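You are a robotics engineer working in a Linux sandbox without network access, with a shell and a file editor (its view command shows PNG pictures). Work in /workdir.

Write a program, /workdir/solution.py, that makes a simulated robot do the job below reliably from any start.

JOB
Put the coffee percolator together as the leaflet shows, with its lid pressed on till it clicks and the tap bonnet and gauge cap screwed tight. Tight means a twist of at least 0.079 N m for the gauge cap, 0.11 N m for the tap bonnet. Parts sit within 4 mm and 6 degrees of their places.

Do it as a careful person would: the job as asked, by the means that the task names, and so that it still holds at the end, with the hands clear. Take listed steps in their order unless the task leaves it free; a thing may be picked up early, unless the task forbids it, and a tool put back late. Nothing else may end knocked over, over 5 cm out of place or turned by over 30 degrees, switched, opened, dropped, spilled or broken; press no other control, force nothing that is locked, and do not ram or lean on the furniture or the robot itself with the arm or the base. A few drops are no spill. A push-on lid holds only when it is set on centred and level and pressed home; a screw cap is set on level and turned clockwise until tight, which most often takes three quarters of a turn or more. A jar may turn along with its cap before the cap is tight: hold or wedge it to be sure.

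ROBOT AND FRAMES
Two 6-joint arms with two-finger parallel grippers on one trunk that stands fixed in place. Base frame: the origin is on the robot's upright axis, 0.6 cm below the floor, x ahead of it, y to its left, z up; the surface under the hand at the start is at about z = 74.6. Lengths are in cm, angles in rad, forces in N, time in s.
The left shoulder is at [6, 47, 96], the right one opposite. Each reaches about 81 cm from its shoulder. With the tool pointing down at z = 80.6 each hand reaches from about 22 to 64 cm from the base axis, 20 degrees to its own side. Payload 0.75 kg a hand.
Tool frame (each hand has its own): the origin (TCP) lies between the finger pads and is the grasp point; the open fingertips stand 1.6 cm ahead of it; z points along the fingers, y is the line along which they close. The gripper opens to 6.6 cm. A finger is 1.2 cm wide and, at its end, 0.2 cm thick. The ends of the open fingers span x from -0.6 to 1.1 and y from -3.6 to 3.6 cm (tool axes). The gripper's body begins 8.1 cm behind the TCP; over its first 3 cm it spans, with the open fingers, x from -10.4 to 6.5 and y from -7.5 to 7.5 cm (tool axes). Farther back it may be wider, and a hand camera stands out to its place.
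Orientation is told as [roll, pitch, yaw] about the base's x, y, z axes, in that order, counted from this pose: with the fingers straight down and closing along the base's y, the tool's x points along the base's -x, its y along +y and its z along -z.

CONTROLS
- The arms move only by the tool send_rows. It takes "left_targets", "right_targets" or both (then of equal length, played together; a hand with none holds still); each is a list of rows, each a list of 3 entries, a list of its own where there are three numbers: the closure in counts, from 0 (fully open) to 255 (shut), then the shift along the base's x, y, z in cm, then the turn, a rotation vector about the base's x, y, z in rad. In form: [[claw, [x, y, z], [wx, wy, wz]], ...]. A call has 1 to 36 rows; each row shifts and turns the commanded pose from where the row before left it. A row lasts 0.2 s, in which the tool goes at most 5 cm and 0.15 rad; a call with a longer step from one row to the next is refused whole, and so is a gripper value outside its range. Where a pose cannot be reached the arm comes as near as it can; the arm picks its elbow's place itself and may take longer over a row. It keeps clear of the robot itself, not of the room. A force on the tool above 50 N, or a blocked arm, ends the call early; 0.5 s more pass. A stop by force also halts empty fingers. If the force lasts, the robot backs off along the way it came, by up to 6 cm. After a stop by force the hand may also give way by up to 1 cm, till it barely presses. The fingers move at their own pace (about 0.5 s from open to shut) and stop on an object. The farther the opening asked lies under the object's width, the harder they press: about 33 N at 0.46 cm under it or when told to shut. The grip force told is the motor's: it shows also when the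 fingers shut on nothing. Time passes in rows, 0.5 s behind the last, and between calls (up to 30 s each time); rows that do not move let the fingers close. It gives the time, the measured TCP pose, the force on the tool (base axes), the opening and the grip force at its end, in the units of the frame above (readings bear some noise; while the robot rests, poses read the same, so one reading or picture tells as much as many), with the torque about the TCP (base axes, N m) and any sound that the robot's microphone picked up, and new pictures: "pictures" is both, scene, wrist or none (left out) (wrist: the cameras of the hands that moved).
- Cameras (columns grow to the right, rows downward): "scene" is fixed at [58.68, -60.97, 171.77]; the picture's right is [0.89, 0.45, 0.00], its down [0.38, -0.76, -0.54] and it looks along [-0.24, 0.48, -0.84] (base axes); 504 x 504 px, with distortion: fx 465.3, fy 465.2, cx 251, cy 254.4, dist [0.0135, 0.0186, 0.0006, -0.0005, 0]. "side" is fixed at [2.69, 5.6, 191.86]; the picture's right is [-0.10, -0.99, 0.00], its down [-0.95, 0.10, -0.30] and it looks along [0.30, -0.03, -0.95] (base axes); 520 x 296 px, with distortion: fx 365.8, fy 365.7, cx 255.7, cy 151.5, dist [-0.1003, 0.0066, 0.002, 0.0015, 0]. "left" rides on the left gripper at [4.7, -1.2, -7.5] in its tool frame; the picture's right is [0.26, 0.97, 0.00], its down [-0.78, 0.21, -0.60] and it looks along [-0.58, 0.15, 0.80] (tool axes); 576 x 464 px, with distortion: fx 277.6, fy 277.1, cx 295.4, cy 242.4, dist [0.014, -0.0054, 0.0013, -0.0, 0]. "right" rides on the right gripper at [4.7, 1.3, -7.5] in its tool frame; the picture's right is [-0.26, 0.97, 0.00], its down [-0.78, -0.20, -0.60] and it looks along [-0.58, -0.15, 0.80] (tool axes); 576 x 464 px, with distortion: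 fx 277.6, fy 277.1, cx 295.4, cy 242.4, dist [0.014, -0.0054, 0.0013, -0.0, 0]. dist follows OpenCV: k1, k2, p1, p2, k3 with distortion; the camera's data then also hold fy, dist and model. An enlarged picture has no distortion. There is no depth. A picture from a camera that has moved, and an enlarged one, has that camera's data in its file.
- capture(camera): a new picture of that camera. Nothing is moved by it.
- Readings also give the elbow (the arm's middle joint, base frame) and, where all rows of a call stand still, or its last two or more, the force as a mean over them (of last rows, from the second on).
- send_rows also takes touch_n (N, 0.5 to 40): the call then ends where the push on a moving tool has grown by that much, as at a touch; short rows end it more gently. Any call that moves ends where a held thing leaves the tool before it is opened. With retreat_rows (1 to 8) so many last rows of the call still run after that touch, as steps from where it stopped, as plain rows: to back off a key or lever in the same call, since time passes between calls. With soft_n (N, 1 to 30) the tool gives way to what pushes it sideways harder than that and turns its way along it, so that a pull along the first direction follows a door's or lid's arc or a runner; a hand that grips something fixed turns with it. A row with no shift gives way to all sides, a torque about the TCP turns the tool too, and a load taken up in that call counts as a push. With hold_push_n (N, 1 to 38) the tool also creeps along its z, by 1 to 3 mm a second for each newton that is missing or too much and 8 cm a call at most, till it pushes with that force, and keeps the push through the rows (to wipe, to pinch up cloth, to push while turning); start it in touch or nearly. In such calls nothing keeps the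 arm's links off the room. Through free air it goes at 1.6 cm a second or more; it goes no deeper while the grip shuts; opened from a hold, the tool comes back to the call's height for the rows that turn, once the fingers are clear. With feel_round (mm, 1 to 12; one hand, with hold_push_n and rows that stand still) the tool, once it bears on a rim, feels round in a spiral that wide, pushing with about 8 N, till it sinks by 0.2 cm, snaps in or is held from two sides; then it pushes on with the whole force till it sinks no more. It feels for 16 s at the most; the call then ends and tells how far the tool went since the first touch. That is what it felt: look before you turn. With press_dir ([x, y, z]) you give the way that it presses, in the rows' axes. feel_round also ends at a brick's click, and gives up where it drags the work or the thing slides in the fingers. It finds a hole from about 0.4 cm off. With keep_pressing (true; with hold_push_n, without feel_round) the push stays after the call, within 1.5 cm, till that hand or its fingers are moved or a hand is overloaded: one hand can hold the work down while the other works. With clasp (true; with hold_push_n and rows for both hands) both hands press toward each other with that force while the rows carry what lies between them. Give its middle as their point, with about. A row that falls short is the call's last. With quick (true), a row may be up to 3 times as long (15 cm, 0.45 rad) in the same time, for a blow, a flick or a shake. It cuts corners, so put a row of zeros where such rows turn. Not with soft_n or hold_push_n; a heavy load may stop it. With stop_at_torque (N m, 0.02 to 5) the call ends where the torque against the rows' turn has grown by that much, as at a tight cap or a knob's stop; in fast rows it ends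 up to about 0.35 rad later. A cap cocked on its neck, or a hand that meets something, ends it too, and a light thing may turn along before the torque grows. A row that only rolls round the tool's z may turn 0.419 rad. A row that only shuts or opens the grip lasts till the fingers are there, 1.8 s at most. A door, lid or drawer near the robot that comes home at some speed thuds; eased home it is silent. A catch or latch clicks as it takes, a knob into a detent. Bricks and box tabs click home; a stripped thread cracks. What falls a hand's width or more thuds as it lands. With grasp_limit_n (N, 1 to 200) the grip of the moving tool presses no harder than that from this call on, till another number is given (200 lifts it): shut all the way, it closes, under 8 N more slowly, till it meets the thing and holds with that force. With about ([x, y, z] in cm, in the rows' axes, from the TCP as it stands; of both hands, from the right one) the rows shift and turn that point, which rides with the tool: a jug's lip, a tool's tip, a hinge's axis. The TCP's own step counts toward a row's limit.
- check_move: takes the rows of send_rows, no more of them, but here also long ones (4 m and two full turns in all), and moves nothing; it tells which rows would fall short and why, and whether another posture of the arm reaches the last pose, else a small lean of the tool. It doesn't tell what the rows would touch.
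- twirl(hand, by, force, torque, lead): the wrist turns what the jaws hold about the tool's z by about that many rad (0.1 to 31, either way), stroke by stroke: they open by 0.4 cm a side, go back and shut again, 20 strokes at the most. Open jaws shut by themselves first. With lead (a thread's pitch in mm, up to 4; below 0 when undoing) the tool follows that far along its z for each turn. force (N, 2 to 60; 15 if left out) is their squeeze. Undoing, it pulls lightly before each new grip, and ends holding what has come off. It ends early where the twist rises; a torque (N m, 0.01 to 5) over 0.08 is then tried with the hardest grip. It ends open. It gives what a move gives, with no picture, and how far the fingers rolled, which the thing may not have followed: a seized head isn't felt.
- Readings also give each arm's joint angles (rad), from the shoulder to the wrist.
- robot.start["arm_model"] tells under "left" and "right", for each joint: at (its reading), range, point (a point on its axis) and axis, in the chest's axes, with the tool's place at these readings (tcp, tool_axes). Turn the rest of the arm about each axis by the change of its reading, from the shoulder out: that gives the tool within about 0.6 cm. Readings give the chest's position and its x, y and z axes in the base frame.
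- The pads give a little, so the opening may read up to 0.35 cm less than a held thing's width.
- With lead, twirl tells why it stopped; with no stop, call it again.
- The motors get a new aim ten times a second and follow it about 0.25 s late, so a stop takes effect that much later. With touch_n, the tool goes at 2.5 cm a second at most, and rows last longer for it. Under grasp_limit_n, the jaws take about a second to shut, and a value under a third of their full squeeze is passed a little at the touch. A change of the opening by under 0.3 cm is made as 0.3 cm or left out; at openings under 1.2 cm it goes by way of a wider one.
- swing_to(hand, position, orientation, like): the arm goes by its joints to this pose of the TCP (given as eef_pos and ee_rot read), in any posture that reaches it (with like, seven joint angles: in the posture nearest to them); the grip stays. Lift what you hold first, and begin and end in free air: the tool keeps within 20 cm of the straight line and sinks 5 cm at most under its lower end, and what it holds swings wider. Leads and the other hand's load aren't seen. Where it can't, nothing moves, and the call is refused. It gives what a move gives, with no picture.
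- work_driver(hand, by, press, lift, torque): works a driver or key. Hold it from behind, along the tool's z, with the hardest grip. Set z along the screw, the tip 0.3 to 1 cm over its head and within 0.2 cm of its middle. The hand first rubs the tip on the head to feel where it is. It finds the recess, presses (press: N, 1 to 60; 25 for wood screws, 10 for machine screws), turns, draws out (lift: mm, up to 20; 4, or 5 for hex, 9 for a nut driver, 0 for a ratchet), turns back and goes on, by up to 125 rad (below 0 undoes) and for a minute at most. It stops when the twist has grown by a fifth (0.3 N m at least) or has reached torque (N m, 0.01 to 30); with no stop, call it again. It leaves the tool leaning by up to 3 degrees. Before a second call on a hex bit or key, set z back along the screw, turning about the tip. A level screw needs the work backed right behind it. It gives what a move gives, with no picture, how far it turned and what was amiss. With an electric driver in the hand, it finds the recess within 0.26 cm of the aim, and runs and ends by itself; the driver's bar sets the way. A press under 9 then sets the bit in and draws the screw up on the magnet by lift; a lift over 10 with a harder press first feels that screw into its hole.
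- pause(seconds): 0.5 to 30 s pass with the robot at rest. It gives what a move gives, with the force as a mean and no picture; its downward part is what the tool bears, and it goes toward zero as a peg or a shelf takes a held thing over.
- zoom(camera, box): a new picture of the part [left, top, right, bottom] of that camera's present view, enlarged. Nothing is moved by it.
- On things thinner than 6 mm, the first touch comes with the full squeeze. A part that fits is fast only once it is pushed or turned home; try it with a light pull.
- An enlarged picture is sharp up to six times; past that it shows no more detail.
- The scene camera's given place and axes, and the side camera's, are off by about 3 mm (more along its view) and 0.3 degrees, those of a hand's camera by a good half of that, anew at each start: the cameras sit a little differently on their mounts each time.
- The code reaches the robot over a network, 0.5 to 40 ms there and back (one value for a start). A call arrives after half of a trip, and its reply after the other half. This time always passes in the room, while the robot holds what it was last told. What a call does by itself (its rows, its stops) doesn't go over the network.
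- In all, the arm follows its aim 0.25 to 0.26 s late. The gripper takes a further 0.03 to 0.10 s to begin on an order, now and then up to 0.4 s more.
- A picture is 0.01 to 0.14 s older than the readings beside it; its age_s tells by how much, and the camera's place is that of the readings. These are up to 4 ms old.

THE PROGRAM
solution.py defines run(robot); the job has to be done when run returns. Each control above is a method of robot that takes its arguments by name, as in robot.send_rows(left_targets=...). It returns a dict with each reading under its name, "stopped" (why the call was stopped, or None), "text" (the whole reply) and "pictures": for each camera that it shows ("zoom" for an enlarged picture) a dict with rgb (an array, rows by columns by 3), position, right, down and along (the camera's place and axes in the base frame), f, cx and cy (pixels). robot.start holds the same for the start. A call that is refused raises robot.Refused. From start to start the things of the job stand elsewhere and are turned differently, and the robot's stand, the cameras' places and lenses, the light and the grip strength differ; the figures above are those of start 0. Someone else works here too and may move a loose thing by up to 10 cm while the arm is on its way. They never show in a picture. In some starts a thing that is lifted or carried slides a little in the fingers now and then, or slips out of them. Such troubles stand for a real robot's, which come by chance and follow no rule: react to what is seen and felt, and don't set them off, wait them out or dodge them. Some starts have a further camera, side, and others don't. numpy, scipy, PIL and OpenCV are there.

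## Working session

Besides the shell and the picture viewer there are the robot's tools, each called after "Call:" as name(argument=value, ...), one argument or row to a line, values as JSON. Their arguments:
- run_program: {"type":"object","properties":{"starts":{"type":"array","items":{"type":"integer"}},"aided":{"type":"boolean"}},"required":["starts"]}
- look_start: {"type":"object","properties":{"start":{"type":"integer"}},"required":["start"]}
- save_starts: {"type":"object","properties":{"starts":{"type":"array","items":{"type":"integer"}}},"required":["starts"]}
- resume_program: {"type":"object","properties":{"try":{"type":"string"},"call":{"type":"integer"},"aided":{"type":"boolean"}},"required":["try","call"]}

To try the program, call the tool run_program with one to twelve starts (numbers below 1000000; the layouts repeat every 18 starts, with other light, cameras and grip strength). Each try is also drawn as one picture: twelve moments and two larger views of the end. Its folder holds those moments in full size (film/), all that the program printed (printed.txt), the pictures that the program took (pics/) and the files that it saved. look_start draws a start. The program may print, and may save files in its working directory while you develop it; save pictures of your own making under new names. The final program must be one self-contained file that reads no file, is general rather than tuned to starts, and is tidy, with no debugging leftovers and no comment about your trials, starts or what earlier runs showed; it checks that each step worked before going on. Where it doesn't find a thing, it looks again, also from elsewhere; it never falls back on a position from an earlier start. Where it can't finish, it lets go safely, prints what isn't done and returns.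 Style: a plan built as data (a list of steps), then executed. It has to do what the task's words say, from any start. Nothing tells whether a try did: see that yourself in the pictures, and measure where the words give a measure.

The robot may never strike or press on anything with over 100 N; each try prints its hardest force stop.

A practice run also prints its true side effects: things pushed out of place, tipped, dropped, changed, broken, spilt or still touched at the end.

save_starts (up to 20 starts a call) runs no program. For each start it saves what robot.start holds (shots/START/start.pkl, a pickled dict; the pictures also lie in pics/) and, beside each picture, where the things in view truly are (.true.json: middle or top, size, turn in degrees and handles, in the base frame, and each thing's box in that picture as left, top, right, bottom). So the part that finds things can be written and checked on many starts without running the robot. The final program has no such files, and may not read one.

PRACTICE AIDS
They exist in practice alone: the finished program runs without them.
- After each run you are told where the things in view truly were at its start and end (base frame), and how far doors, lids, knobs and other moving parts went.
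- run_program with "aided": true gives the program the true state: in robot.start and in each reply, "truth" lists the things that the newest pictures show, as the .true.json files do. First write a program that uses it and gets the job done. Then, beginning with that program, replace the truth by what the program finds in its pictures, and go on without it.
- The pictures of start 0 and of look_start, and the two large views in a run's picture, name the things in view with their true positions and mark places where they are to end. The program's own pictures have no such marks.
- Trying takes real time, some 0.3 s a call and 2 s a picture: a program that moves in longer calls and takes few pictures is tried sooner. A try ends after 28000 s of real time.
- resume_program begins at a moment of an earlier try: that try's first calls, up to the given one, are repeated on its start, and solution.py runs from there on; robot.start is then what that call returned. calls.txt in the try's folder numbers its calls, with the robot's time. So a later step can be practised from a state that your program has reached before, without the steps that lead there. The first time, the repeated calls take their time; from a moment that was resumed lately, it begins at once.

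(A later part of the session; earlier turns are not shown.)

```bash
cd /workdir && cat parts/h_skills.py
```

```text
# --------------------------------------------------------------------------- taking hold and letting go

def outline_points(thing):
    return carry(thing.pose, thing.shape.points)


def held(arm):
    return Thing(arm.load.shape, arm.pose @ arm.load.pose)


def has_lost_load(arm):
    return arm.opening < arm.load.grip.width - 0.6


def tool_at(arm, pose, height):
    """The pose of the tool with the held part so high above a pose."""
    return shifted(pose, height * Z) @ inverse(arm.load.pose)


def height_over(arm, pose):
    return held(arm).place[2] - pose[2, 3]


def adapted_grasp(shop, plan, thing):
    """The tool's pose for a planned grasp of the thing as it is seen now.

    It turns along with the thing as far as there is room, and keeps the fingertips off the table.
    """
    wanted, planned = (each.pose @ plan.grasp @ frame(PAD) for each in (thing, plan.thing))
    poses, points = frame(wanted[:3, 3], between(wanted, planned, (0, 0.5, 1))[:, :3, :3]) @ frame(-PAD), shop.riding_points(plan.arm)
    table = min(outline_points(thing)[:, 2].min(), shop.table + 0.4)
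    poses = shifted(poses, np.outer(np.maximum(table + 0.3 - carry(poses, points)[..., 2].min(-1), 0), Z))
    usable = np.isfinite(strain(plan.arm, poses, points, shop.obstacles(thing.shape), table, 0.0))
    if not usable.any():
        raise Trouble(f"there is no room to take hold of the {thing.shape.name}")
    return poses[usable][0]


def take_hold(shop, plan):
    """Closes the hand on a thing, making sure on the way in that it is still there."""
    arm, thing, grip = plan.arm, plan.thing, plan.grip
    others, views = shop.obstacles(thing.shape), []
    arm.set_opening(grip.width + grip.gape)
    arm.tried.append(thing.pose @ plan.grasp)
    shop.travel(arm, backed(thing.pose @ plan.grasp, APPROACH))
    for back in (APPROACH, 2.5, 0.0):
        if views:
            shop.settle(arm, backed(adapted_grasp(shop, plan, thing), back), PAD, 0.1 + 0.1 * back)
        views.append(shop.look(arm, outline_points(thing)))
        thing = fit(plan.thing, views, resting_leeway(thing, 0.3, 0.03), others).thing
        shown = fit(thing, views[-1:], JUST_THERE, others)
        if shown.expected > 20 and shown.share < 0.75 * thing.shape.sure:
            raise Trouble(f"the {thing.shape.name} is no longer where it was seen")
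    close_on(shop, arm, thing, grip)


def close_on(shop, arm, thing, grip):
    """Shuts the fingers on the thing between them, which they centre and square."""
    pose = inverse(arm.pose) @ thing.pose
    shop.grip(arm, 0)
    if abs(arm.opening - grip.width + 0.15) > 0.45:
        raise Trouble(f"the fingers close to {arm.opening:.1f} cm, which is not the {thing.shape.name}'s width")
    held_at = carry(pose, np.array([grip.place]))[0]
    square = turn_onto(pose[:3, 2], unit(pose[:3, 2] * [1, 0, 1]))
    arm.load = Load(thing.shape, grip, frame(held_at * [1, 0, 1], square) @ frame(-held_at) @ pose)


def pick_up(shop, plan):
    arm = plan.arm
    take_hold(shop, plan)
    arm.load.taken_from, arm.load.taken_with = held(arm).pose, arm.pose
    del shop.things[plan.thing.shape]
    shop.glide(arm, shifted(arm.pose, 4 * Z), pace=0.7, rest=2)
    check_load(shop, arm)


def check_load(shop, arm):
    """Finds how the part sits between the fingers now; a black one shows less clearly against them."""
    load, part = arm.load, held(arm)
    if has_lost_load(arm):
        raise Trouble(f"the {load.shape.name} has left the fingers")
    view = shop.look(arm, outline_points(part))
    pads = view.tool @ frame(carry(load.pose, np.array([load.grip.place]))[0])
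    firm, slid = Leeway((0.08, 0.03, 0.05), (0.01, 0.02, 0), pads), Leeway((0.3, 0.03, 0.45), (0.01, 0.12, 0), pads)
    result = fit_firmly(part, [view], firm, slid)
    if result.share < load.shape.sure * (0.75 if load.shape.colour == "black" else 1):
        raise Trouble(f"the {load.shape.name} doesn't show between the fingers")
    load.pose = inverse(view.tool) @ result.thing.pose


def sink(shop, arm, pose, aim, enough, stride, stir=0.15):
    """Lowers the held part to a height over a pose, step by step, while the wrist keeps its foot in line.

    Where it bears on something before it is low enough, it is stirred under that light touch to find its way.
    """
    foot, radii, behind, gain = arm.load.pose[:3, 3], [stir, 2 * stir], 0.0, 0.9
    reach = max(norm((arm.pose[:3, 3] - arm.shoulder)[:2]), 40)
    while (height := height_over(arm, pose)) > aim:
        step, touch = 0, 0.011 * reach + 0.6 * (arm.force[2] < 3)
        if behind < touch:
            step = min(stride, height - aim + 0.15, stride + touch - 0.2 - behind)
            lower = arm.solve(shifted(arm.pose, -step * Z))
            steered = arm.nudged(lower, foot, gain * (pose[:3, 3] - held(arm).place))
            shop.urge(arm, np.linspace(0, steered - arm.joints, 3 + int(step / 0.3))[1:])
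        elif radii and height > enough:
            shop.stir(arm, foot, radii.pop(0))
        else:
            break
        behind, gain = max(behind + step - height + height_over(arm, pose), 0), 0.5
    return height


def let_go(shop, arm, rise=4.0):
    shop.grip(arm, arm.load.grip.width + arm.load.grip.berth)
    arm.load = None
    shop.glide(arm, shifted(arm.pose, rise * Z), pace=0.7, rest=2)


def best_turn(shop, arm, load, goal, drop, wound_up=False):
    """The goal of a held part, turned about its axis as suits the arm best."""
    goals = goal @ TURNS
    poses = goals @ inverse(load.pose)
    cost = placing_strain(arm, load.grip, poses, (0, drop, drop / 2), shop.obstacles(load.shape), shop.table, 0.0)
    if not np.isfinite(cost.min()):
        raise Trouble(f"the {load.shape.name} can't be put down the way it sits in the fingers")
    return goals[np.argmin(cost + 10 * np.abs(poses[:, 2, 1]) + wound_up * arm.solve(poses)[:, 5])]


def set_down(shop, arm, pose):
    shop.travel(arm, tool_at(arm, pose, 4.5))
    check_load(shop, arm)
    shop.settle(arm, tool_at(arm, pose, 3.2), arm.load.pose[:3, 3], 0.15)
    shop.glide(arm, tool_at(arm, pose, 1.0), pace=0.4, rest=2)
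    sink(shop, arm, pose, -0.4, np.inf, 0.4)
    shop.things[arm.load.shape] = Thing(arm.load.shape, frame([*held(arm).place[:2], pose[2, 3]], pose[:3, :3]))
    let_go(shop, arm)


def put_back(shop, arm):
    """Returns the held part to where it was taken from; if it sits askew in the fingers, by touch alone."""
    load = arm.load
    try:
        check_load(shop, arm)
        goal = best_turn(shop, arm, load, load.taken_from, 4.5)
    except Trouble:
        load.pose = inverse(load.taken_with) @ load.taken_from
        shop.travel(arm, tool_at(arm, load.taken_from, 3 + load.shape.radius))
        sink(shop, arm, load.taken_from, 0.3, np.inf, 0.6)
        let_go(shop, arm)
    else:
        set_down(shop, arm, goal)


def withdraw(shop, arm):
    """Opens a hand and takes it out of the way."""
    shop.grip(arm, arm.opening + 1.2 * (arm.squeeze > 2))
    arm.load = None
    for way in (-APPROACH * arm.pose[:3, 2], 5 * Z, 5 * Z):
        q = arm.solve(shifted(arm.pose, np.linspace(0, way, 6)))
        room = clearance(arm, q, shop.riding_points(arm), shop.obstacles())
        if arm.margin(q[-1]) > 0 and room.min() > min(room[0] - 0.3, 0.3):
            shop.play({arm: q[1:]})
    shop.park(arm)


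def free_hands(shop):
    """Puts back what is being carried and withdraws both hands."""
    for arm in shop.arms:
        if arm.load and arm.load.taken_from is not None and not has_lost_load(arm):
            put_back(shop, arm)
        if shop.things and not is_parked(arm):
            withdraw(shop, arm)


# --------------------------------------------------------------------------- bringing things within reach

def shortfall(shop, seat, poses):
    """By how much the seat of the pot in these poses and its part are beyond the easy reach of one arm.

    Any lack of room for a hand that turns over a screw neck adds to it.
    """
    def beyond(places, arm, reach):
        return np.maximum(norm((places - arm.shoulder)[..., :2]) - reach, 0)

    seats, part = carry(poses, seat.x * X[None])[..., 0, :], shop.things[seat.part].middle
    costs = [(beyond(seats, arm, 52 if seat.x else 58), beyond(part, arm, 54)) for arm in shop.arms]
    lack = np.min([to_seat + to_part for to_seat, to_part in costs], axis=0) - min(to_part for _, to_part in costs)
    if seat.twist:
        sweep = 6.5 * heading(np.arange(0, math.tau, 0.7)) + (seat.depth + 15) * Z
        lack += 2.5 * (FAR - distance_to(shop.fixtures(), seats[..., None, :] + sweep).min(-1))
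    return lack


def slide_pot(shop, seat, room=0.0, urgency=0.7):
    """Slides the pot to where this seat, and if possible the later ones, are easy to reach, with room round the part.

    First it clears the way.
    """
    def all_shortfalls(poses):
        return 3 * crowding(poses, shop.things[seat.part], room) + sum(
            (urgency if other is seat else 0.15) * shortfall(shop, other, poses) for other in SEATS if other.part in shop.things)

    fixed = shop.fixtures() + [thing for thing in shop.things.values() if not thing.shape.grips]
    loose = [thing for thing in shop.things.values() if thing.shape.grips and thing is not shop.pot]
    route = pot_route(shop.pot, shop.bench, fixed, loose, all_shortfalls)
    for thing in loose:
        crossed = thing.distance(carry(route, np.r_[POT_WALL, POT_FITTINGS])).min(1)
        if crossed.min() < min(0.5, crossed[0]) or crowding(route[-1], thing) > max(4, crowding(route[0], thing)):
            for plan, goal in itertools.islice(stopovers(shop, thing, route), 1):
                move_on_table(shop, plan, goal)
    while len(route) > 1:
        route = drag_pot(shop, route)


def lead_pot(shop, arm, poses):
    """Leads the hand that holds the pot through poses; returns whether it got through, as it backs off if the pot tips.

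    At a handle the hand keeps its height, which keeps the pot upright.
    At the tap it eases upward as it feels itself bearing down, which would jam the pot.
    """
    level, upright, lift = arm.pose[2, 3], arm.pose, 0.0
    for stretch in poses.reshape(-1, 4, 4, 4):
        shop.play({arm: arm.solve(shifted(stretch, lift * Z))}, touching=True)
        rise = arm.pose[2, 3] - level
        if rise > 1.6 or norm(arm.force) > 35:
            shop.glide(arm, upright, pace=0.5, touching=True)
            return False
        if rise < 0.4:
            upright = arm.pose
        if arm.load.grip is TAP_GRIP:
            lift = np.clip(lift + 0.15 * (arm.force[2] - 2), 0, 1.5)
        else:
            lift = np.clip(lift - 0.8 * rise, -1.5, 1.5)
    return True


def drag_pot(shop, route):
    """Takes the pot as far along its route as one grasp can; returns what is left to go if it has kept to it."""
    plan, count = plan_drag(shop.arms, route, shop.on_pot(), shop.obstacles(POT, *shop.fitted), shop.table)
    if not (arm := plan.arm):
        raise Trouble("no hand can take hold of the pot")
    take_hold(shop, plan)
    poses = np.concatenate([between(a, b, (0.25, 0.5, 0.75, 1)) for a, b in zip(route, route[1:count])])
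    poses[:, 2, 3] = (arm.pose @ inverse(plan.grasp) @ frame(plan.grip.place))[2, 3] - plan.grip.place[2]
    got_through = lead_pot(shop, arm, poses @ plan.grasp)
    reached = held(arm).pose
    shop.things[POT] = Thing(POT, frame([*reached[:2, 3], shop.pot.place[2]], about(Z, bearing(reached[:3, 0]))))
    let_go(shop, arm)
    shop.glide(arm, backed(arm.pose, 2), rest=3)
    check_swivel(shop, [shop.look(arm)], plan.grip.place)
    is_on_route = got_through and norm(shop.pot.place - route[count - 1, :3, 3]) < 6
    return np.concatenate([shop.pot.pose[None], route[count:]]) if is_on_route else []


def check_swivel(shop, views, place):
    """Finds how far the pot has swivelled about the place at which it was held."""
    pivot = carry(shop.pot.pose, np.array([place]))[0]
    leeway = Leeway((0.3, 0.3, 0), (0, 0, 0.07), frame(pivot))
    results = [fit(moved(shop.pot, pivot, turn * np.eye(6)[5]), views, leeway, shop.obstacles(POT))
               for turn in np.linspace(-0.9, 0.9, 9)]
    shop.things[POT] = max(results, key=lambda result: result.share * (result.expected + 1) ** 0.25).thing
    check_pot(shop, views, 0.3)


def check_pot(shop, views, shift, rise=0.0):
    narrow, wide = (Leeway((far, far, rise), (0, 0, far / 15)) for far in (shift, 0.8))
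    result = fit_firmly(shop.pot, views, narrow, wide, shop.obstacles(POT))
    if result.share < POT.sure:
        raise Trouble("the pot is no longer where it was seen")
    shop.things[POT] = result.thing


def plan_fetch(shop, thing, seat):
    """The best way to take a part from where it is straight to its seat."""
    others = shop.obstacles(thing.shape)
    ways = pickings(shop.arms, thing, thing.shape.grips, others, shop.table, on_axis=bool(seat.twist))
    return plan_carry(ways, shop.pot.pose @ frame((seat.x, 0, seat.depth)), seat.over - seat.depth, others, shop.table)


def ways_to_shift(shop, thing):
    grips = thing.shape.grips + thing.shape.spare_grips
    narrow = [replace(grip, gape=0.9) for grip in grips]
    return pickings(shop.arms, thing, grips + narrow, shop.obstacles(thing.shape), shop.table)


def stopovers(shop, thing, route):
    """Ways to stand a part, or else to lay it, on a free spot off the pot's route, each with the part as it is then."""
    shape, others, ways = thing.shape, shop.obstacles(thing.shape), ways_to_shift(shop, thing)
    spots = free_spots(thing, shop.arms, shop.bench, others + [Thing(POT, pose) for pose in route[:0:-3]])
    rests = sorted((rest for rest in shape.rests if rest.steady), key=lambda rest: rest.tilt)
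    for rest, spot in itertools.product(rests, spots):
        goals = [resting(shape, rest, spot, yaw) for yaw in np.arange(0, 360 if rest.tilt else 1, 30) * DEG]
        options = [(plan_carry(ways, goal.pose, 4.5, others, shop.table), goal) for goal in goals
                   if distance_to(others, outline_points(goal)).min() > 1.4 and crowding(route[-1], goal) < 3]
        yield from sorted((option for option in options if option[0].arm), key=lambda option: option[0].cost)


def move_on_table(shop, plan, goal):
    pick_up(shop, plan)
    set_down(shop, plan.arm, best_turn(shop, plan.arm, plan.arm.load, goal.pose, 4.5))


def plan_next_leg(shop, seat):
    """The best way to take a part to its seat, or on to a spot from which it gets there more easily.

    Returns the plan, and the part as it is on that spot or None.
    """
    def onward_cost(part):
        if part.axis[2] < 0.9 and seat.twist:
            upright = Thing(part.shape, frame([*part.middle[:2], shop.table]))
            standing_up = plan_carry(ways_to_shift(shop, part), upright.pose, 4.5, shop.obstacles(part.shape), shop.table)
            return 3 + standing_up.cost + onward_cost(upright)
        spins = TURNS[:max(part.shape.period // 15, 1)]
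        return max(plan_fetch(shop, Thing(part.shape, pose), seat).cost for pose in part.pose @ spins)
< truncated lines 317-359 >
... from another side."""
    view, things = shop.look(arm), shop.obstacles()
    offsets = np.stack(np.meshgrid(np.arange(-14, 15, 2.0), np.arange(-14, 15, 2.0), (0, 3, 7)), -1).reshape(-1, 3)
    poses = shifted(near, offsets)
    poses = poses[arm.margin(arm.solve(poses)) > 0.05]
    poses = poses[clearance(arm, arm.solve(poses), shop.riding_points(arm), things) > 1.3]
    if not len(poses):
        raise Trouble("there is no room to look at the seat")
    worth, rays = [], []
    for pose in poses:
        eye = (pose @ arm.mount)[:3, 3]
        pixels, depth = view.project(carry(view.tool @ inverse(pose), points))
        shown = view.shows(pixels) * np.exp(-norm((pixels - view.centre) / view.size) ** 2)
        for thing in [shop.pot, *(Thing(load.shape, pose @ arm.load.pose) for load in view.loads)]:
            shown *= ~thing.hides(eye, points)
        rays.append(unit(points.mean(0) - eye))
        worth.append(shown.mean() / (norm(points - eye).mean() + 0.3 * norm(pose[:3, 3] - arm.pose[:3, 3])))
    chosen = [np.argmax(worth)]
    while len(chosen) < count:
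        worth = worth * np.minimum(angle_between(np.array(rays), rays[chosen[-1]]), 0.7)
        chosen.append(np.argmax(worth))
    return poses[chosen]


def look_round(shop, arm, near, points, count):
    """A whole and an enlarged view of the points from each of so many sides."""
    views = []
    for pose in vantage_poses(shop, arm, near, points, count):
        shop.travel(arm, pose)
        views += [shop.look(arm), shop.look(arm, points)]
    return views


def sight_seat(shop, arm, seat, near, count):
    measure_seat(shop, seat, look_round(shop, arm, near, carry(shop.pot.pose, seat.marks), count), 0.2, 0.08 * (count - 1))


def glance_at_seat(shop, arm, seat, near):
    """Looks at the seat past a large part; of the pot this shows only enough to tell whether it has been moved."""
    measured = shop.pot
    sight_seat(shop, arm, seat, near, 1)
    if norm(shop.pot.place - measured.place) < 0.5:
        shop.things[POT] = measured


def measure_seat(shop, seat, views, shift, rise):
    """Finds just where the pot is, or the stem in it if the part goes onto that."""
    if seat.on is POT:
        return check_pot(shop, views, shift, rise)
    stem = Thing(STEM, shop.pot.pose @ shop.fitted[STEM])
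    result = fit(stem, views, Leeway((shift, shift, rise)), shop.obstacles(STEM))
    if result.share < SURE:
        raise Trouble("the stem doesn't stand where it did")
    shop.fitted[STEM] = inverse(shop.pot.pose) @ result.thing.pose


def seat_foot(shop, seat):
    """Where the seat's axis meets the table."""
    return shop.pot.pose @ frame(shop.fitted[STEM][:3, 3] - FLOOR * Z if seat.on is STEM else seat.x * X)


def seat_axis(shop, arm, load, seat):
    """The foot of the seat's axis, turned as the load shall be."""
    goal = best_turn(shop, arm, load, shifted(seat_foot(shop, seat), seat.depth * Z), seat.over - seat.depth, bool(seat.twist))
    return shifted(goal, -seat.depth * Z)


def part_at(shop, seat, height):
    return Thing(seat.part, shifted(seat_foot(shop, seat), height * Z))


def find_on_seat(shop, arm, seat, near):
    """Looks for the part on its seat from two sides; returns it as it sits there, or None."""
    points = outline_points(part_at(shop, seat, seat.home))
    points = points[points[:, 2] > points[:, 2].max() - max(2.2, 2 * seat.part.radius)]
    shop.fitted[seat.part] = frame((seat.x, 0, seat.home))
    views = look_round(shop, arm, near, points[::1 + len(points) // 60], 2)
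    if seat.x:
        check_pot(shop, views, 0.3)
    others = shop.obstacles(seat.part)
    leeways = [Leeway((0.25, 0.25, 0.3), (tilt, tilt, 0.15 * bool(seat.part.period)), frame(points.mean(0))) for tilt in (0.03, 0.1)]
    result = max((fit_firmly(best_spin(part_at(shop, seat, seat.home + higher), views, others), views, *leeways, others)
                  for higher in (0, 1.0)), key=lambda result: result.share)
    if result.share < seat.part.sure or (seat.part.colour and not has_its_colour(result.thing, views)):
        del shop.fitted[seat.part]
        return None
    shop.things.pop(seat.part, None)
    return result.thing


def is_engaged(shop, seat, part):
    return part.place[2] < part_at(shop, seat, seat.engaged).place[2] and angle_between(part.axis, Z) < 6 * DEG


def is_home(shop, seat, part):
    return is_engaged(shop, seat, part) and -0.7 < part.place[2] - part_at(shop, seat, seat.home).place[2] < 0.4


# --------------------------------------------------------------------------- putting parts on their seats

STROKE_END = JOINT_HIGH[5] - 0.65
RISING_TWIST = 0.12  # N m
SETTING_PUSH = 5.0  # N


def line_up(shop, arm, seat):
    """Holds the part over its seat and measures both; returns the seat's axis."""
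    axis = seat_axis(shop, arm, arm.load, seat)
    hides_seat = seat.part.radius > 5
    if hides_seat:
        glance_at_seat(shop, arm, seat, tool_at(arm, axis, seat.over))
    shop.travel(arm, tool_at(arm, axis, seat.over))
    check_load(shop, arm)
    if not hides_seat:
        measure_seat(shop, seat, [shop.look(arm), shop.look(arm, carry(shop.pot.pose, seat.marks))], 0.08, 0)
    return frame(seat_foot(shop, seat)[:3, 3], axis[:3, :3])


def engage(shop, arm, seat):
    """Brings the held part into the mouth of its seat; returns the seat's axis."""
    shop.has_clicked = False
    for _ in range(4):
        axis = line_up(shop, arm, seat)
        shop.glide(arm, tool_at(arm, axis, seat.mouth + min(seat.hover - 0.3, 2.9)), pace=0.6, rest=2)
        shop.glide(arm, shifted(arm.pose, -0.7 * Z), rest=2)
        if (takes_thread if seat.twist else slips_in)(shop, arm, seat, axis):
            arm.load.taken_from = None
            return axis
        lift_off(shop, arm, seat, axis)
    raise Trouble(f"the {seat.part.name} doesn't go into its seat")


def slips_in(shop, arm, seat, axis):
    return sink(shop, arm, axis, seat.inside, seat.inside + 0.35, 0.3, seat.stir) < seat.inside + 0.55


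def takes_thread(shop, arm, seat, axis):
    """Sets the part on its neck under a light push and gives it a first turn; returns whether it is in the thread.

    While it rides on the rim it is led round the axis, for as it turns it slides easily and drops in.
    In the thread it ends lower than the thread's start and lower than where it first touched.
    """
    foot, angle, touched = arm.load.pose[:3, 3], arm.motors[5], 0.0
    height = sink(shop, arm, axis, seat.mouth + 0.3, seat.mouth + 0.6, 0.3)
    for _ in range(24):
        touches, turned = arm.force[2] > 2, abs(arm.motors[5] - angle)
        touched = max(touched, touches * min(height, seat.mouth))
        aim = axis[:3, 3] + 0.11 * math.sqrt(turned) * heading(6 * turned)
        steer = arm.nudged(arm.joints, foot, 0.8 * (height > seat.depth - 0.05) * (aim - held(arm).place)) - arm.joints
        press = arm.leaning(foot, np.clip(arm.force[2] - SETTING_PUSH, -4, 2) * Z)
        turn = min(STROKE_END - arm.motors[5], 0.4 * touches) * np.eye(6)[5]
        shop.urge(arm, np.linspace(0, steer + press + turn, 6)[1:], stop_at_torque=RISING_TWIST)
        height = height_over(arm, axis)
        if arm.motors[5] > STROKE_END - 0.1 or arm.twist > 2 * RISING_TWIST:
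            break
    return height < (touched + seat.depth) / 2 - 0.07 or resists_undoing(shop, arm, angle)


def resists_undoing(shop, arm, angle):
    """Eases the part off its neck and turns the wrist back past that angle, which a part in the thread resists."""
    shop.glide(arm, shifted(arm.pose, 0.3 * Z), rest=2)
    return shop.roll(arm, angle - 0.17 - arm.motors[5], stop_at_torque=RISING_TWIST)


def lift_off(shop, arm, seat, axis):
    shop.glide(arm, shifted(arm.pose, (seat.over - height_over(arm, axis)) * Z), pace=0.6, rest=2)
    check_load(shop, arm)


def lower(shop, arm, seat, axis):
    """Leads the engaged part down as far as the hand has room."""
    heights = np.arange(seat.depth, seat.home - 0.01, -0.1)
    q = arm.solve(np.array([tool_at(arm, axis, height) for height in heights]))
    room = clearance(arm, q, hand_points(arm, arm.load.grip.width + arm.load.grip.berth), [shop.pot])
    lowest = heights[max(np.cumprod((room > 0.8) & (arm.margin(q) > 0)).sum() - 1, 0)]
    sink(shop, arm, axis, lowest - 0.1, lowest + 0.3, 0.9)


def work_in(shop, arm, seat, axis):
    """Wiggles a part that sits tight down into its seat, under a push that is too light to upset the pot."""
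    foot = arm.load.pose[:3, 3]
    for _ in range(8):
        shop.stir(arm, foot, 0.35)
        if height_over(arm, axis) > seat.home:
            shop.push(arm, foot, 1.2)
    shop.relax(arm)


def press_home(shop, arm, seat, axis):
    """Pushes the held lid down harder and harder till it clicks."""
    knob, pushed = carry(arm.load.pose, np.array([arm.load.grip.place]))[0], 0
    while not pushed or not shop.has_clicked and pushed < 52 and arm.force[2] < 42:
        shop.push(arm, knob, 4)
        pushed += 4
    shop.push(arm, knob, -pushed)
    if not shop.has_clicked:
        raise Trouble("the lid doesn't click")


def follow_neck(shop, seat, part):
    """Notes how the pot has been drawn along by the part on one of its necks."""
    neck = frame([*part.place[:2], shop.pot.place[2]], about(Z, bearing(part.place - shop.pot.place)))
    shop.things[POT] = Thing(POT, neck @ frame(-seat.x * X))


def face_pot(shop, arm, seat):
    """Rolls the hand over a neck till its camera faces the pot, and finds how far that has turned along."""
    q = arm.joints
    q[5] = np.clip(wrap(q[5] + bearing(arm.pose[:3, 0]) - bearing(shop.pot.pose[:3, 0])), -2.7, 2.7)
    shop.swing({arm: q}, rest=3)
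    check_swivel(shop, [shop.look(arm)], seat.x * X)


def regrip(shop, arm, seat, height):
    """Lets go of a screwed part whose foot is at that height, winds the wrist back over it and takes hold again."""
    load, part = arm.load, held(arm)
    part.pose = frame([*part.place[:2], shop.pot.place[2] + height], about(Z, bearing(part.pose[:3, 0])))
    rise = part.shape.height - load.grip.place[2] + 1.2
    let_go(shop, arm, rise)
    step = (part.shape.period or 10) * DEG
    wound_back = bearing(arm.pose[:3, 1]) - 90 * DEG + arm.motors[5] - JOINT_LOW[5] - 0.1

    def grasp_on(thing):
        turn = wound_back - (wound_back - bearing(thing.pose[:3, 0])) % step
        pads = thing.place + (load.grip.place[2] + seat.depth - height) * Z
        return frame(pads, about(Z, turn) @ FINGERS_DOWN) @ frame(-PAD * Z)

    shop.swing({arm: arm.solve(shifted(grasp_on(part), rise * Z))}, rest=3)
    views = [shop.look(arm, outline_points(part))]
    leeways = [Leeway((far, far, 0.04), (0, 0, 0.1 * bool(part.shape.period))) for far in (0.2, 0.5)]
    result = max((fit_firmly(guess, views, *leeways) for guess in (part, best_spin(part, views, []))), key=lambda result: result.share)
    if result.share < part.shape.sure:
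        raise Trouble(f"the {part.shape.name} doesn't show on its neck")
    follow_neck(shop, seat, result.thing)
    if abs(arm.solve(grasp_on(result.thing))[5] - arm.joints[5]) > 0.3:
        shop.swing({arm: arm.solve(shifted(grasp_on(result.thing), rise * Z))})
    shop.settle(arm, grasp_on(result.thing), PAD * Z, 0.1)
    close_on(shop, arm, result.thing, load.grip)


def pull_tight(shop, arm, seat):
    """Twists on in small steps for as long as the part resists; returns whether it is tight.

    Where the twist stays level, the pot turns along.
    """
    twists = []
    for _ in range(24):
        shop.roll(arm, 0.03)
        twists = twists[-6:] + [arm.twist - WRIST_FRICTION]
        if twists[-1] > 1.5 * seat.twist + 0.09:
            return True
        if len(twists) == 7 and np.median(twists) < 0.03:
            return False
    if np.median(twists) < (1.15 if shop.pot_slips else 1.5) * seat.twist:
        shop.pot_slips = True
        raise Trouble(f"the pot turns along before the {seat.part.name} is surely tight")
    return True


def screw_down(shop, arm, seat, axis):
    """Turns the held part clockwise, stroke by stroke, till it is tight."""
    start, turned = min(height_over(arm, axis), seat.depth), 0
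    while turned < 5 * math.tau:
        before = arm.motors[5]
        for _ in range(4):
            stroke = STROKE_END - arm.motors[5]
            if stroke > 0.2 and shop.roll(arm, stroke, stop_at_torque=RISING_TWIST) and pull_tight(shop, arm, seat):
                return follow_neck(shop, seat, held(arm))
        turned += max(arm.motors[5] - before, 2)
        regrip(shop, arm, seat, max(start - THREAD_PITCH * turned / math.tau, seat.home))
        shop.push(arm, PAD * Z, 2)
    raise Trouble(f"the {seat.part.name} turns without getting tight")


def screw_tight(shop, arm, seat, axis):
    """Screws the held part down; if the pot has turned along too easily before, the other hand holds it meanwhile."""
    if not shop.pot_slips:
        return screw_down(shop, arm, seat, axis)
    place, helper = arm.pose[:3, 3], shop.other(arm)
    shop.things[BUSY_ARM] = Thing(BUSY_ARM, frame(place, about(Z, bearing(arm.shoulder - place))))
    try:
        for plan in pickings([helper], shop.pot, POT.grips, shop.obstacles(POT), shop.table)[:1]:
            take_hold(shop, plan)
        screw_down(shop, arm, seat, axis)
    finally:
        withdraw(shop, helper)
        del shop.things[BUSY_ARM]


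def put_on(shop, seat, finish):
    """Brings a part to its seat, finishes it there in the given way, and makes sure by sight that it is home.

    After a trouble the part may be on its seat already; then it is taken hold of there, and set on anew if it is askew.
    """
    part = None
    if seat.part in shop.brought and (plan := plan_fetch(shop, part_at(shop, seat, seat.depth), seat)).arm:
        part = find_on_seat(shop, plan.arm, seat, shifted(plan.thing.pose @ plan.grasp, 4 * Z))
    if part and finish is lower and is_home(shop, seat, part):
        return
    if part:
        plan = plan_fetch(shop, part, seat)
        if not (arm := plan.arm):
            raise Trouble(f"no hand can take hold of the {seat.part.name} on its seat")
        take_hold(shop, plan)
        axis = frame(seat_foot(shop, seat)[:3, 3], about(Z, bearing(held(arm).pose[:3, 0])))
        if not is_engaged(shop, seat, part):
            del shop.fitted[seat.part]
            arm.load = replace(shop.brought[seat.part], pose=arm.load.pose)
            lift_off(shop, arm, seat, axis)
            axis = engage(shop, arm, seat)
    else:
        arm = fetch(shop, seat)
        shop.brought[seat.part] = replace(arm.load)
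        axis = engage(shop, arm, seat)
    finish(shop, arm, seat, axis)
    below_rim = 0 if seat.x else shop.pot.place[2] + POT.height - arm.pose[2, 3]
    let_go(shop, arm, 4 + max(below_rim, 0))
    if seat.twist:
        face_pot(shop, arm, seat)
    part = find_on_seat(shop, arm, seat, arm.pose)
    if not part or not is_home(shop, seat, part):
        raise Trouble(f"the {seat.part.name} doesn't sit in its place")
```

```bash
cd /workdir && sed -n 315,362p parts/h_skills.py; cat parts/f_planning.py
```

```text
        spins = TURNS[:max(part.shape.period // 15, 1)]
        return max(plan_fetch(shop, Thing(part.shape, pose), seat).cost for pose in part.pose @ spins)

    direct = plan_fetch(shop, shop.things[seat.part], seat)
    options = [(direct.cost, direct, None)]
    for plan, goal in stopovers(shop, shop.things[seat.part], shop.pot.pose[None]) if direct.cost > 9 else ():
        if np.isfinite(cost := plan.cost + onward_cost(goal) + 1):
            options.append((cost, plan, goal))
        if len(options) > 6 or cost < 9:
            break
    return min(options, key=lambda option: option[0])[1:]


def bring_near(shop, seat):
    """Moves the pot and the part about until a hand can take the part straight to its seat; returns how."""
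    if seat.part not in shop.things:
        raise Trouble(f"the {seat.part.name} is not to be seen on the table")
    if shortfall(shop, seat, shop.pot.pose) > 3:
        slide_pot(shop, seat)
    for number in range(5):
        plan, goal = plan_next_leg(shop, seat)
        if goal:
            move_on_table(shop, plan, goal)
        elif plan.arm:
            return plan
        elif ways_to_shift(shop, shop.things[seat.part]) and shortfall(shop, seat, shop.pot.pose) > 3:
            slide_pot(shop, seat, urgency=2 + number)
        else:
            slide_pot(shop, seat, room=10 + number)
    raise Trouble(f"no hand can take the {seat.part.name} the way it lies")


def fetch(shop, seat):
    """Looks at the seat, then picks up its part in such a way that it can go onto it; returns the arm."""
    plan = bring_near(shop, seat)
    axis = seat_axis(shop, plan.arm, Load(seat.part, plan.grip, inverse(plan.grasp)), seat)
    sight_seat(shop, plan.arm, seat, shifted(axis, seat.over * Z) @ plan.grasp, 2)
    pick_up(shop, plan)
    return plan.arm


# --------------------------------------------------------------------------- looking at the seats

def vantage_poses(shop, arm, near, points, count):
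    """Poses near a given one from which the points show past the hand and its load, each from another side."""
    view, things = shop.look(arm), shop.obstacles()
    offsets = np.stack(np.meshgrid(np.arange(-14, 15, 2.0), np.arange(-14, 15, 2.0), (0, 3, 7)), -1).reshape(-1, 3)
    poses = shifted(near, offsets)


# --------------------------------------------------------------------------- keeping clear

HAND_BLOCKS = [Block((0, 0, -9.0), (4.0, 15.0, 3.1)), Block((-0.9, 0, -12), (4.8, 4.0, 6.0)),
               Block((-4.1, 0, -9.8), (4.4, 4.0, 2.4), -25 * DEG), Block((-8.4, 0, -11.7), (4.4, 5.2, 3.0), -25 * DEG)]


@functools.lru_cache(64)
def hand_points(arm, opening):
    """Points on the outline of a hand in its tool frame."""
    camera = Block((5.2, math.copysign(1.35, arm.mount[1, 3]), -8.2), (1.8, 2.0, 1.8), -37 * DEG)
    edges = [np.linspace(piece[:4], piece[4:], 1 + int(piece[0, 2] - piece[4, 2]), endpoint=False).reshape(-1, 3)
             for piece in finger_pieces(opening)]
    return np.concatenate(edges + [block.points(1.4, faces=True) for block in HAND_BLOCKS + [camera]])


def clearance(arm, q, points, things):
    """The least distance of an arm, with the given points riding on its tool, from the things.

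    The points of the hand's body count as balls, so that no thin wall passes between them.
    """
    tool = arm.forward(q)
    outline = carry(tool, points)
    wrist = tool[..., :3, 3] - arm.hand * tool[..., :3, 2]
    links = np.concatenate([np.linspace(wrist + 4 * tool[..., :3, 2], wrist, 2, axis=-2),
                            np.linspace(wrist, arm.elbow(q), 10, axis=-2)], -2)
    hand = (distance_to(things, outline) - 0.55 * (points[:, 2] < -6.9)).min(-1)
    return np.minimum(hand, 2 * (distance_to(things, links).min(-1) - 3.5))


def cheapest_path(lengths, start, choose_end):
    """The nodes of a graph from the start to the end that is chosen by the costs of getting there; none if cut off."""
    totals, before = csgraph.dijkstra(lengths, directed=False, indices=start, return_predecessors=True)
    way = [choose_end(totals)]
    while way[0] != start and way[0] >= 0:
        way.insert(0, before[way[0]])
    return way if way[0] == start else []


def way_stations(arm, start, goal):
    """Joint angles over and behind the straight way from the start to the goal."""
    for q in np.linspace(start, goal, 5):
        pose, out = arm.forward(q), heading(q[0])
        for up, back, tip in [(3, 0, 0), (7, 0, 0), (7, 5, 0), (12, 1, 0), (17, 4, 0), (17, 4, 0.3), (24, 0, 0),
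                              (14, 12, 0), (24, 10, 0), (32, 12, 0), (2, 10, 0)]:
            yield arm.solve(frame(pose[:3, 3] + up * Z - back * out, about(np.cross(out, Z), tip) @ pose[:3, :3]))
        yield arm.solve(backed(pose, APPROACH))
        yield np.array([q[0], -0.35, 1.6, 0, 1.6, q[5]])


def escape(arm, q, room):
    """Joint angles that lead step by step out of a tight place, upward and toward the shoulder."""
    random = np.random.default_rng(0)
    for stride in np.linspace(0.7, 2.0, 14):
        tries = q + stride * random.uniform(-1, 1, (70, 6)) * [0.03, 0.04, 0.07, 0.1, 0.1, 0.15]
        worth = np.minimum(room(tries), 3) + 0.15 * arm.forward(tries)[:, 2, 3] - 5 * tries[:, 1]
        q = tries[np.argmax(worth + 100 * np.minimum(arm.margin(tries) - 0.02, 0))]
        yield q


def find_way(arm, goal, points, things, table):
    """Joint angles by way of which an arm gets to its goal with room to spare, or None."""
    def room(q):
        return np.minimum(clearance(arm, q, points, things), carry(arm.forward(q), points)[..., 2].min(-1) - table)

    def shortest(stations, spare):
        stations = np.array(stations)
        nodes = np.r_[ends, stations[(arm.margin(stations) > 0) & is_clear(stations, spare)]]
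        places = arm.forward(nodes)[:, :3, 3]
        lengths, checked = norm(places[:, None] - places) + 4 * norm(nodes[:, None] - nodes) + 3, set()
        while len(way := cheapest_path(lengths, 0, lambda totals: 1)):
            for a, b in zip(way, way[1:]):
                q = np.linspace(nodes[a], nodes[b], 3 + int(lengths[a, b] / min(spare, 1.2)))
                if (a, b) not in checked and not all(is_clear(q[first::4], spare).all() for first in (2, 0, 1, 3)):
                    lengths[a, b] = lengths[b, a] = np.inf
                    break
                checked.add((a, b))
            else:
                return nodes[way[1:]]
        return None

    def is_clear(q, spare):
        away = norm(arm.forward(q)[:, None, :3, 3] - arm.forward(ends)[:, :3, 3])
        return room(q) >= np.minimum(spare, (room_at_ends - 0.15 + min(0.12, 0.08 * spare) * away).min(1))

    ends = np.array([arm.joints, goal])
    room_at_ends, stations = room(ends), list(way_stations(arm, *ends))
    way = shortest(stations, 2.5)
    if way is None:
        stations += [q for end in ends for q in escape(arm, end, room)]
    for spare in (1.5, 0.6):
        way = shortest(stations, spare) if way is None else way
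    return way


# --------------------------------------------------------------------------- choosing grasps and places

PAD = np.array([0.33, 0, 1.25])
PITCHES, MAX_LEAN = np.arange(-180, 180, 7.5) * DEG, 74 * DEG
TURNS = frame(axes=about(Z, np.arange(0, 360, 15) * DEG))
APPROACH = 6.0


def grasps(grip, pitches, pad=PAD):
    """Poses of the tool in a thing's frame, by pitch about the line of closing and by turn about the thing's axis."""
    axes = about(Z, np.array(grip.turns) * DEG) @ about(Y, pitches)[:, None] @ FINGERS_DOWN
    return frame(grip.place, axes) @ frame(-pad)


def backed(pose, by):
    return pose @ frame(-by * Z)


def lean(pose):
    return angle_between(pose[..., :3, 2], -Z)


def strain(arm, poses, points, things, table, reserve=1.0):
    """How awkward each pose of the tool is for the arm; infinite where it lacks a reserve of reach or of room."""
    q = arm.solve(poses)
    margin = arm.margin(q)
    usable = (margin > 0.05 * reserve) & (lean(poses) < MAX_LEAN - 0.1 * reserve)
    usable[usable] = (carry(poses[usable], points)[..., 2] + 0.05 * points[:, 2]).min(-1) > table + 0.04
    room = clearance(arm, q[usable], points, things)
    cost = np.full(usable.shape, np.inf)
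    awkwardness = 0.5 / np.clip(room, 0.1, 3) + 0.12 / margin[usable] + 0.4 * np.abs(q[usable, 3])
    cost[usable] = np.where(room > 0.3 * reserve - 0.15, awkwardness, np.inf)
    return cost


def worst_strain(arm, stages, *setting):
    """The greatest strain over the stages of each move."""
    cost = np.zeros(stages[0].shape[:-2])
    for poses in stages:
        left = np.isfinite(cost)
        if left.any():
            cost[left] = np.maximum(cost[left], strain(arm, poses[left], *setting))
    return cost


def picking_strain(arm, thing, grip, grasp, others, table):
    """How awkward each grasp is; one that has been tried at this place before counts as worse."""
    poses, points = thing.pose @ grasp, hand_points(arm, min(grip.width + grip.gape, OPEN))
    stages = poses, backed(poses, APPROACH), shifted(poses, 4 * Z), backed(poses, APPROACH / 2)
    cost = worst_strain(arm, stages, points, others, table) + 10 * np.abs(poses[..., 2, 1])
    cost += sum(2 * np.exp(-np.sum(((poses - tried) * [2, 2, 2, 0.4]) ** 2, (-2, -1))) for tried in arm.tried)
    left = np.isfinite(cost)
    cost[left] += np.where(thing.shape.distance(carry(grasp[left], points)).min(-1) > 0.05, 0, np.inf)
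    return cost


def placing_strain(arm, grip, poses, heights, *setting):
    points = hand_points(arm, grip.width + grip.berth)
    return worst_strain(arm, [shifted(poses, height * Z) for height in heights], points, *setting)


@dataclass
class Carry:
    """A way to take a thing somewhere: the tool's pose in the thing's frame is its grasp."""
    cost: float
    arm: Arm = None
    thing: Thing = None
    grip: Grip = None
    grasp: np.ndarray = None


def pickings(arms, thing, grips, others, table, on_axis=False):
    """For each arm, grip and pitch, the least awkward way to lift the thing, best first; none if the pot covers it."""
    ends, ways = [thing], []
    raised = carry(shifted(thing.pose, np.outer((0, 1.5, 3, 4.5), Z)), thing.shape.points)
    gaps = distance_to([other for other in others if other.shape is POT], raised).min(1)
    if gaps.min() < min(gaps[0] - 0.3, 0.7):
        return ways
    if thing.shape.reversible and thing.axis[2] < 0.9:
        ends.append(Thing(thing.shape, thing.pose @ frame(thing.shape.height * Z, about(X, math.pi))))
    for arm, end, grip in itertools.product(arms, ends, grips):
        options = grasps(grip, np.zeros(1), PAD * Z) if on_axis else grasps(grip, PITCHES)
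        for costs, choices in zip(picking_strain(arm, end, grip, options, others, table), options):
            if np.isfinite(costs.min()):
                ways.append(Carry(costs.min() + 3 / grip.gape, arm, end, grip, choices[costs.argmin()]))
    return sorted(ways, key=lambda way: way.cost)


def plan_carry(ways, goal, drop, others, table):
    """The best of the ways to lift a thing with which it can also be lowered onto the goal from so high above."""
    best = Carry(np.inf)
    for way in ways:
        poses = goal @ TURNS @ way.grasp
        costs = way.cost + 3 * lean(poses) ** 2 + 10 * np.abs(poses[:, 2, 1])
        hopeful = costs < best.cost
        costs = costs[hopeful] + placing_strain(way.arm, way.grip, poses[hopeful], (0, drop, drop / 2), others, table)
        if costs.min(initial=np.inf) < best.cost:
            best = replace(way, cost=costs.min())
    return best


def free_spots(thing, arms, bench, others):
    """Places on the table with room for the thing, some way apart; the handiest come first."""
    radius = thing.shape.radius
    x, y = np.meshgrid(np.arange(radius + 4, TABLE_DEPTH, 2.0), np.arange(-50, 51, 2.0))
    spots = carry(bench.pose, np.stack([x, y, 0 * x], -1).reshape(-1, 3))
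    ring = radius * heading(np.arange(0, math.tau, 0.4))
    points = np.concatenate([share * ring + height * Z for share in (0.3, 1) for height in (0.3, 7, 15)])
    room = distance_to(others, spots[:, None] + points).min(1)
    stretch = np.min([np.abs(norm((spots - arm.shoulder)[:, :2]) - 40) for arm in arms], axis=0)
    costs = np.where(room > 1.5, 0.1 * norm(spots - thing.place) + 0.1 * stretch - room, np.inf)
    chosen = []
    while np.isfinite(costs.min()):
        chosen.append(spots[costs.argmin()])
        costs[norm(spots - chosen[-1]) < 4.5] = np.inf
    return chosen


POT_WALL = np.concatenate([8.3 * heading(np.arange(0, math.tau, 0.15)) + height * Z for height in (0.3, 5, 19)])
POT_FITTINGS = POT.points[norm(POT.points[:, :2]) > 9][::5]


def crowding(poses, thing, room=8.0):
    """By how much the wall or the tap of the pot in these poses leaves less room round a thing than a hand needs."""
    x, y, _ = np.moveaxis(carry(inverse(poses), thing.middle[None])[..., 0, :], -1, 0)
    extent = norm((carry(thing.pose, thing.shape.points) - thing.middle)[:, :2]).max()
    return np.maximum(room + max(extent - 4, 0) - np.minimum(np.hypot(x, y) - 7, np.hypot(x - np.clip(x, 0, TAP_X), y)), 0)


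def skid(before, after):
    """How far the pot slides sideways between poses, which it wouldn't if it merely trailed behind its tap."""
    axle = np.array([-2.5, 0, 0, 1])
    return np.sum((after - before) @ axle * (before + after)[..., 1], -1) / 2


def pot_route(pot, bench, fixed, loose, shortfall):
    """Poses through which the pot slides to where the shortfall is least and its tap is over the table.

    It crosses loose things only if it must, and stays put if there is little to gain.
    """
    steps = np.meshgrid(np.arange(-17, 4) * 1.5, np.arange(-15, 16) * 1.5, np.arange(-22, 23) * 10 * DEG, indexing="ij")
    states = np.stack(steps, -1)

    def poses_at(values):
        return frame(pot.place + values * [1, 1, 0], about(Z, values[..., 2]) @ pot.pose[:3, :3])

    def room(things):
        fittings = np.array([distance_to(things, carry(slab, POT_FITTINGS)).min(-1) for slab in poses])
        return np.minimum(distance_to(things, carry(poses[:, :, :1], POT_WALL)).min(-1), 0.7 * fittings).ravel()

    poses, start = poses_at(states), norm(states).argmin()
    from_edge = carry(inverse(bench.pose), poses[..., :3, 3].reshape(-1, 3))[:, 0] - 8.3
    firm, soft = np.minimum(room(fixed), from_edge), room(loose)
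    toll = 1 + np.maximum(2.5 - np.minimum(firm, soft), 0) ** 2 + 15 * (soft < 0.9)
    toll[firm < min(0.9, firm[start] - 0.1)] = 1e6
    pairs = cKDTree(states.reshape(-1, 3) / [1.5, 1.5, 10 * DEG]).query_pairs(1.8, output_type="ndarray").T
    lengths = norm(np.subtract(*states.reshape(-1, 3)[pairs]) * [1, 1, 8]) + 4 * skid(*poses.reshape(-1, 4, 4)[pairs]) ** 2
    lengths *= toll[pairs].mean(0)
    overhang = np.maximum(5 - carry(inverse(bench.pose) @ poses, TAP_X * X[None])[..., 0, 0], 0)
    at_end = 3 * toll + (20 * shortfall(poses) + 4 * overhang + 2 * sum(crowding(poses, thing) ** 2 for thing in loose)).ravel()
    at_end[start] -= 40
    way = cheapest_path(coo_matrix((lengths, pairs), (toll.size,) * 2), start, lambda totals: np.argmin(totals + at_end))
    route = states.reshape(-1, 3)[way]
    route[1:-1] = (route[:-2] + 2 * route[1:-1] + route[2:]) / 4
    return poses_at(route)


def safe_count(route, grip):
    """How many poses of its route the pot gets through before it might swivel about its tap or be tipped by a handle."""
    if grip is TAP_GRIP:
        is_safe = np.abs(np.cumsum(skid(route[:-1], route[1:]))) < 9
    else:
        places = carry(route, np.array([grip.place]))[:, 0, :2]
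        pushes = np.sum(np.diff(places, axis=0) * unit(route[:, :2, 3] - places)[1:], -1)
        is_safe = np.cumsum(np.maximum(pushes, 0)) < 1.2
    return 1 + int(np.cumprod(is_safe).sum())


def plan_drag(arms, route, riders, others, table):
    """The grasp that takes the pot farthest along its route, and the number of poses it gets through."""
    best, reached, pot = Carry(np.inf), 0, Thing(POT, route[0])
    tap_is_covered = any(rider.shape is BONNET for rider in riders)
    for arm, grip in itertools.product(arms, POT.grips[tap_is_covered:]):
        options, points = grasps(grip, PITCHES[np.abs(PITCHES) < 46 * DEG]).reshape(-1, 4, 4), hand_points(arm, OPEN)
        room = distance_to([pot, *riders], carry(pot.pose @ options, points[points[:, 2] < -3])).min(-1)
        cost = picking_strain(arm, pot, grip, options, riders + others, table) + 12 * np.maximum(1.8 - room, 0)
        cost += grip.place[2] / 3 + 3 * options[:, 2, 2]
        safe = safe_count(route, grip)
        for grasp, first in zip(options[np.isfinite(cost)], cost[np.isfinite(cost)]):
            along = placing_strain(arm, grip, route @ grasp, (0, 3), others, table)
            wraps_round = np.r_[False, np.abs(np.diff(arm.solve(route @ grasp)[:, 5])) > math.pi]
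            for count in np.minimum(np.cumprod((along < 3) & ~wraps_round).sum(), [safe, len(route)]):
                total = first + along[:count].max(initial=0) + len(route) - count + 4 * (count < len(route)) + 30 * (count > safe)
                if count > 1 and total < best.cost:
                    best, reached = Carry(total, arm, pot, grip, grasp), count
    return best, reached
```

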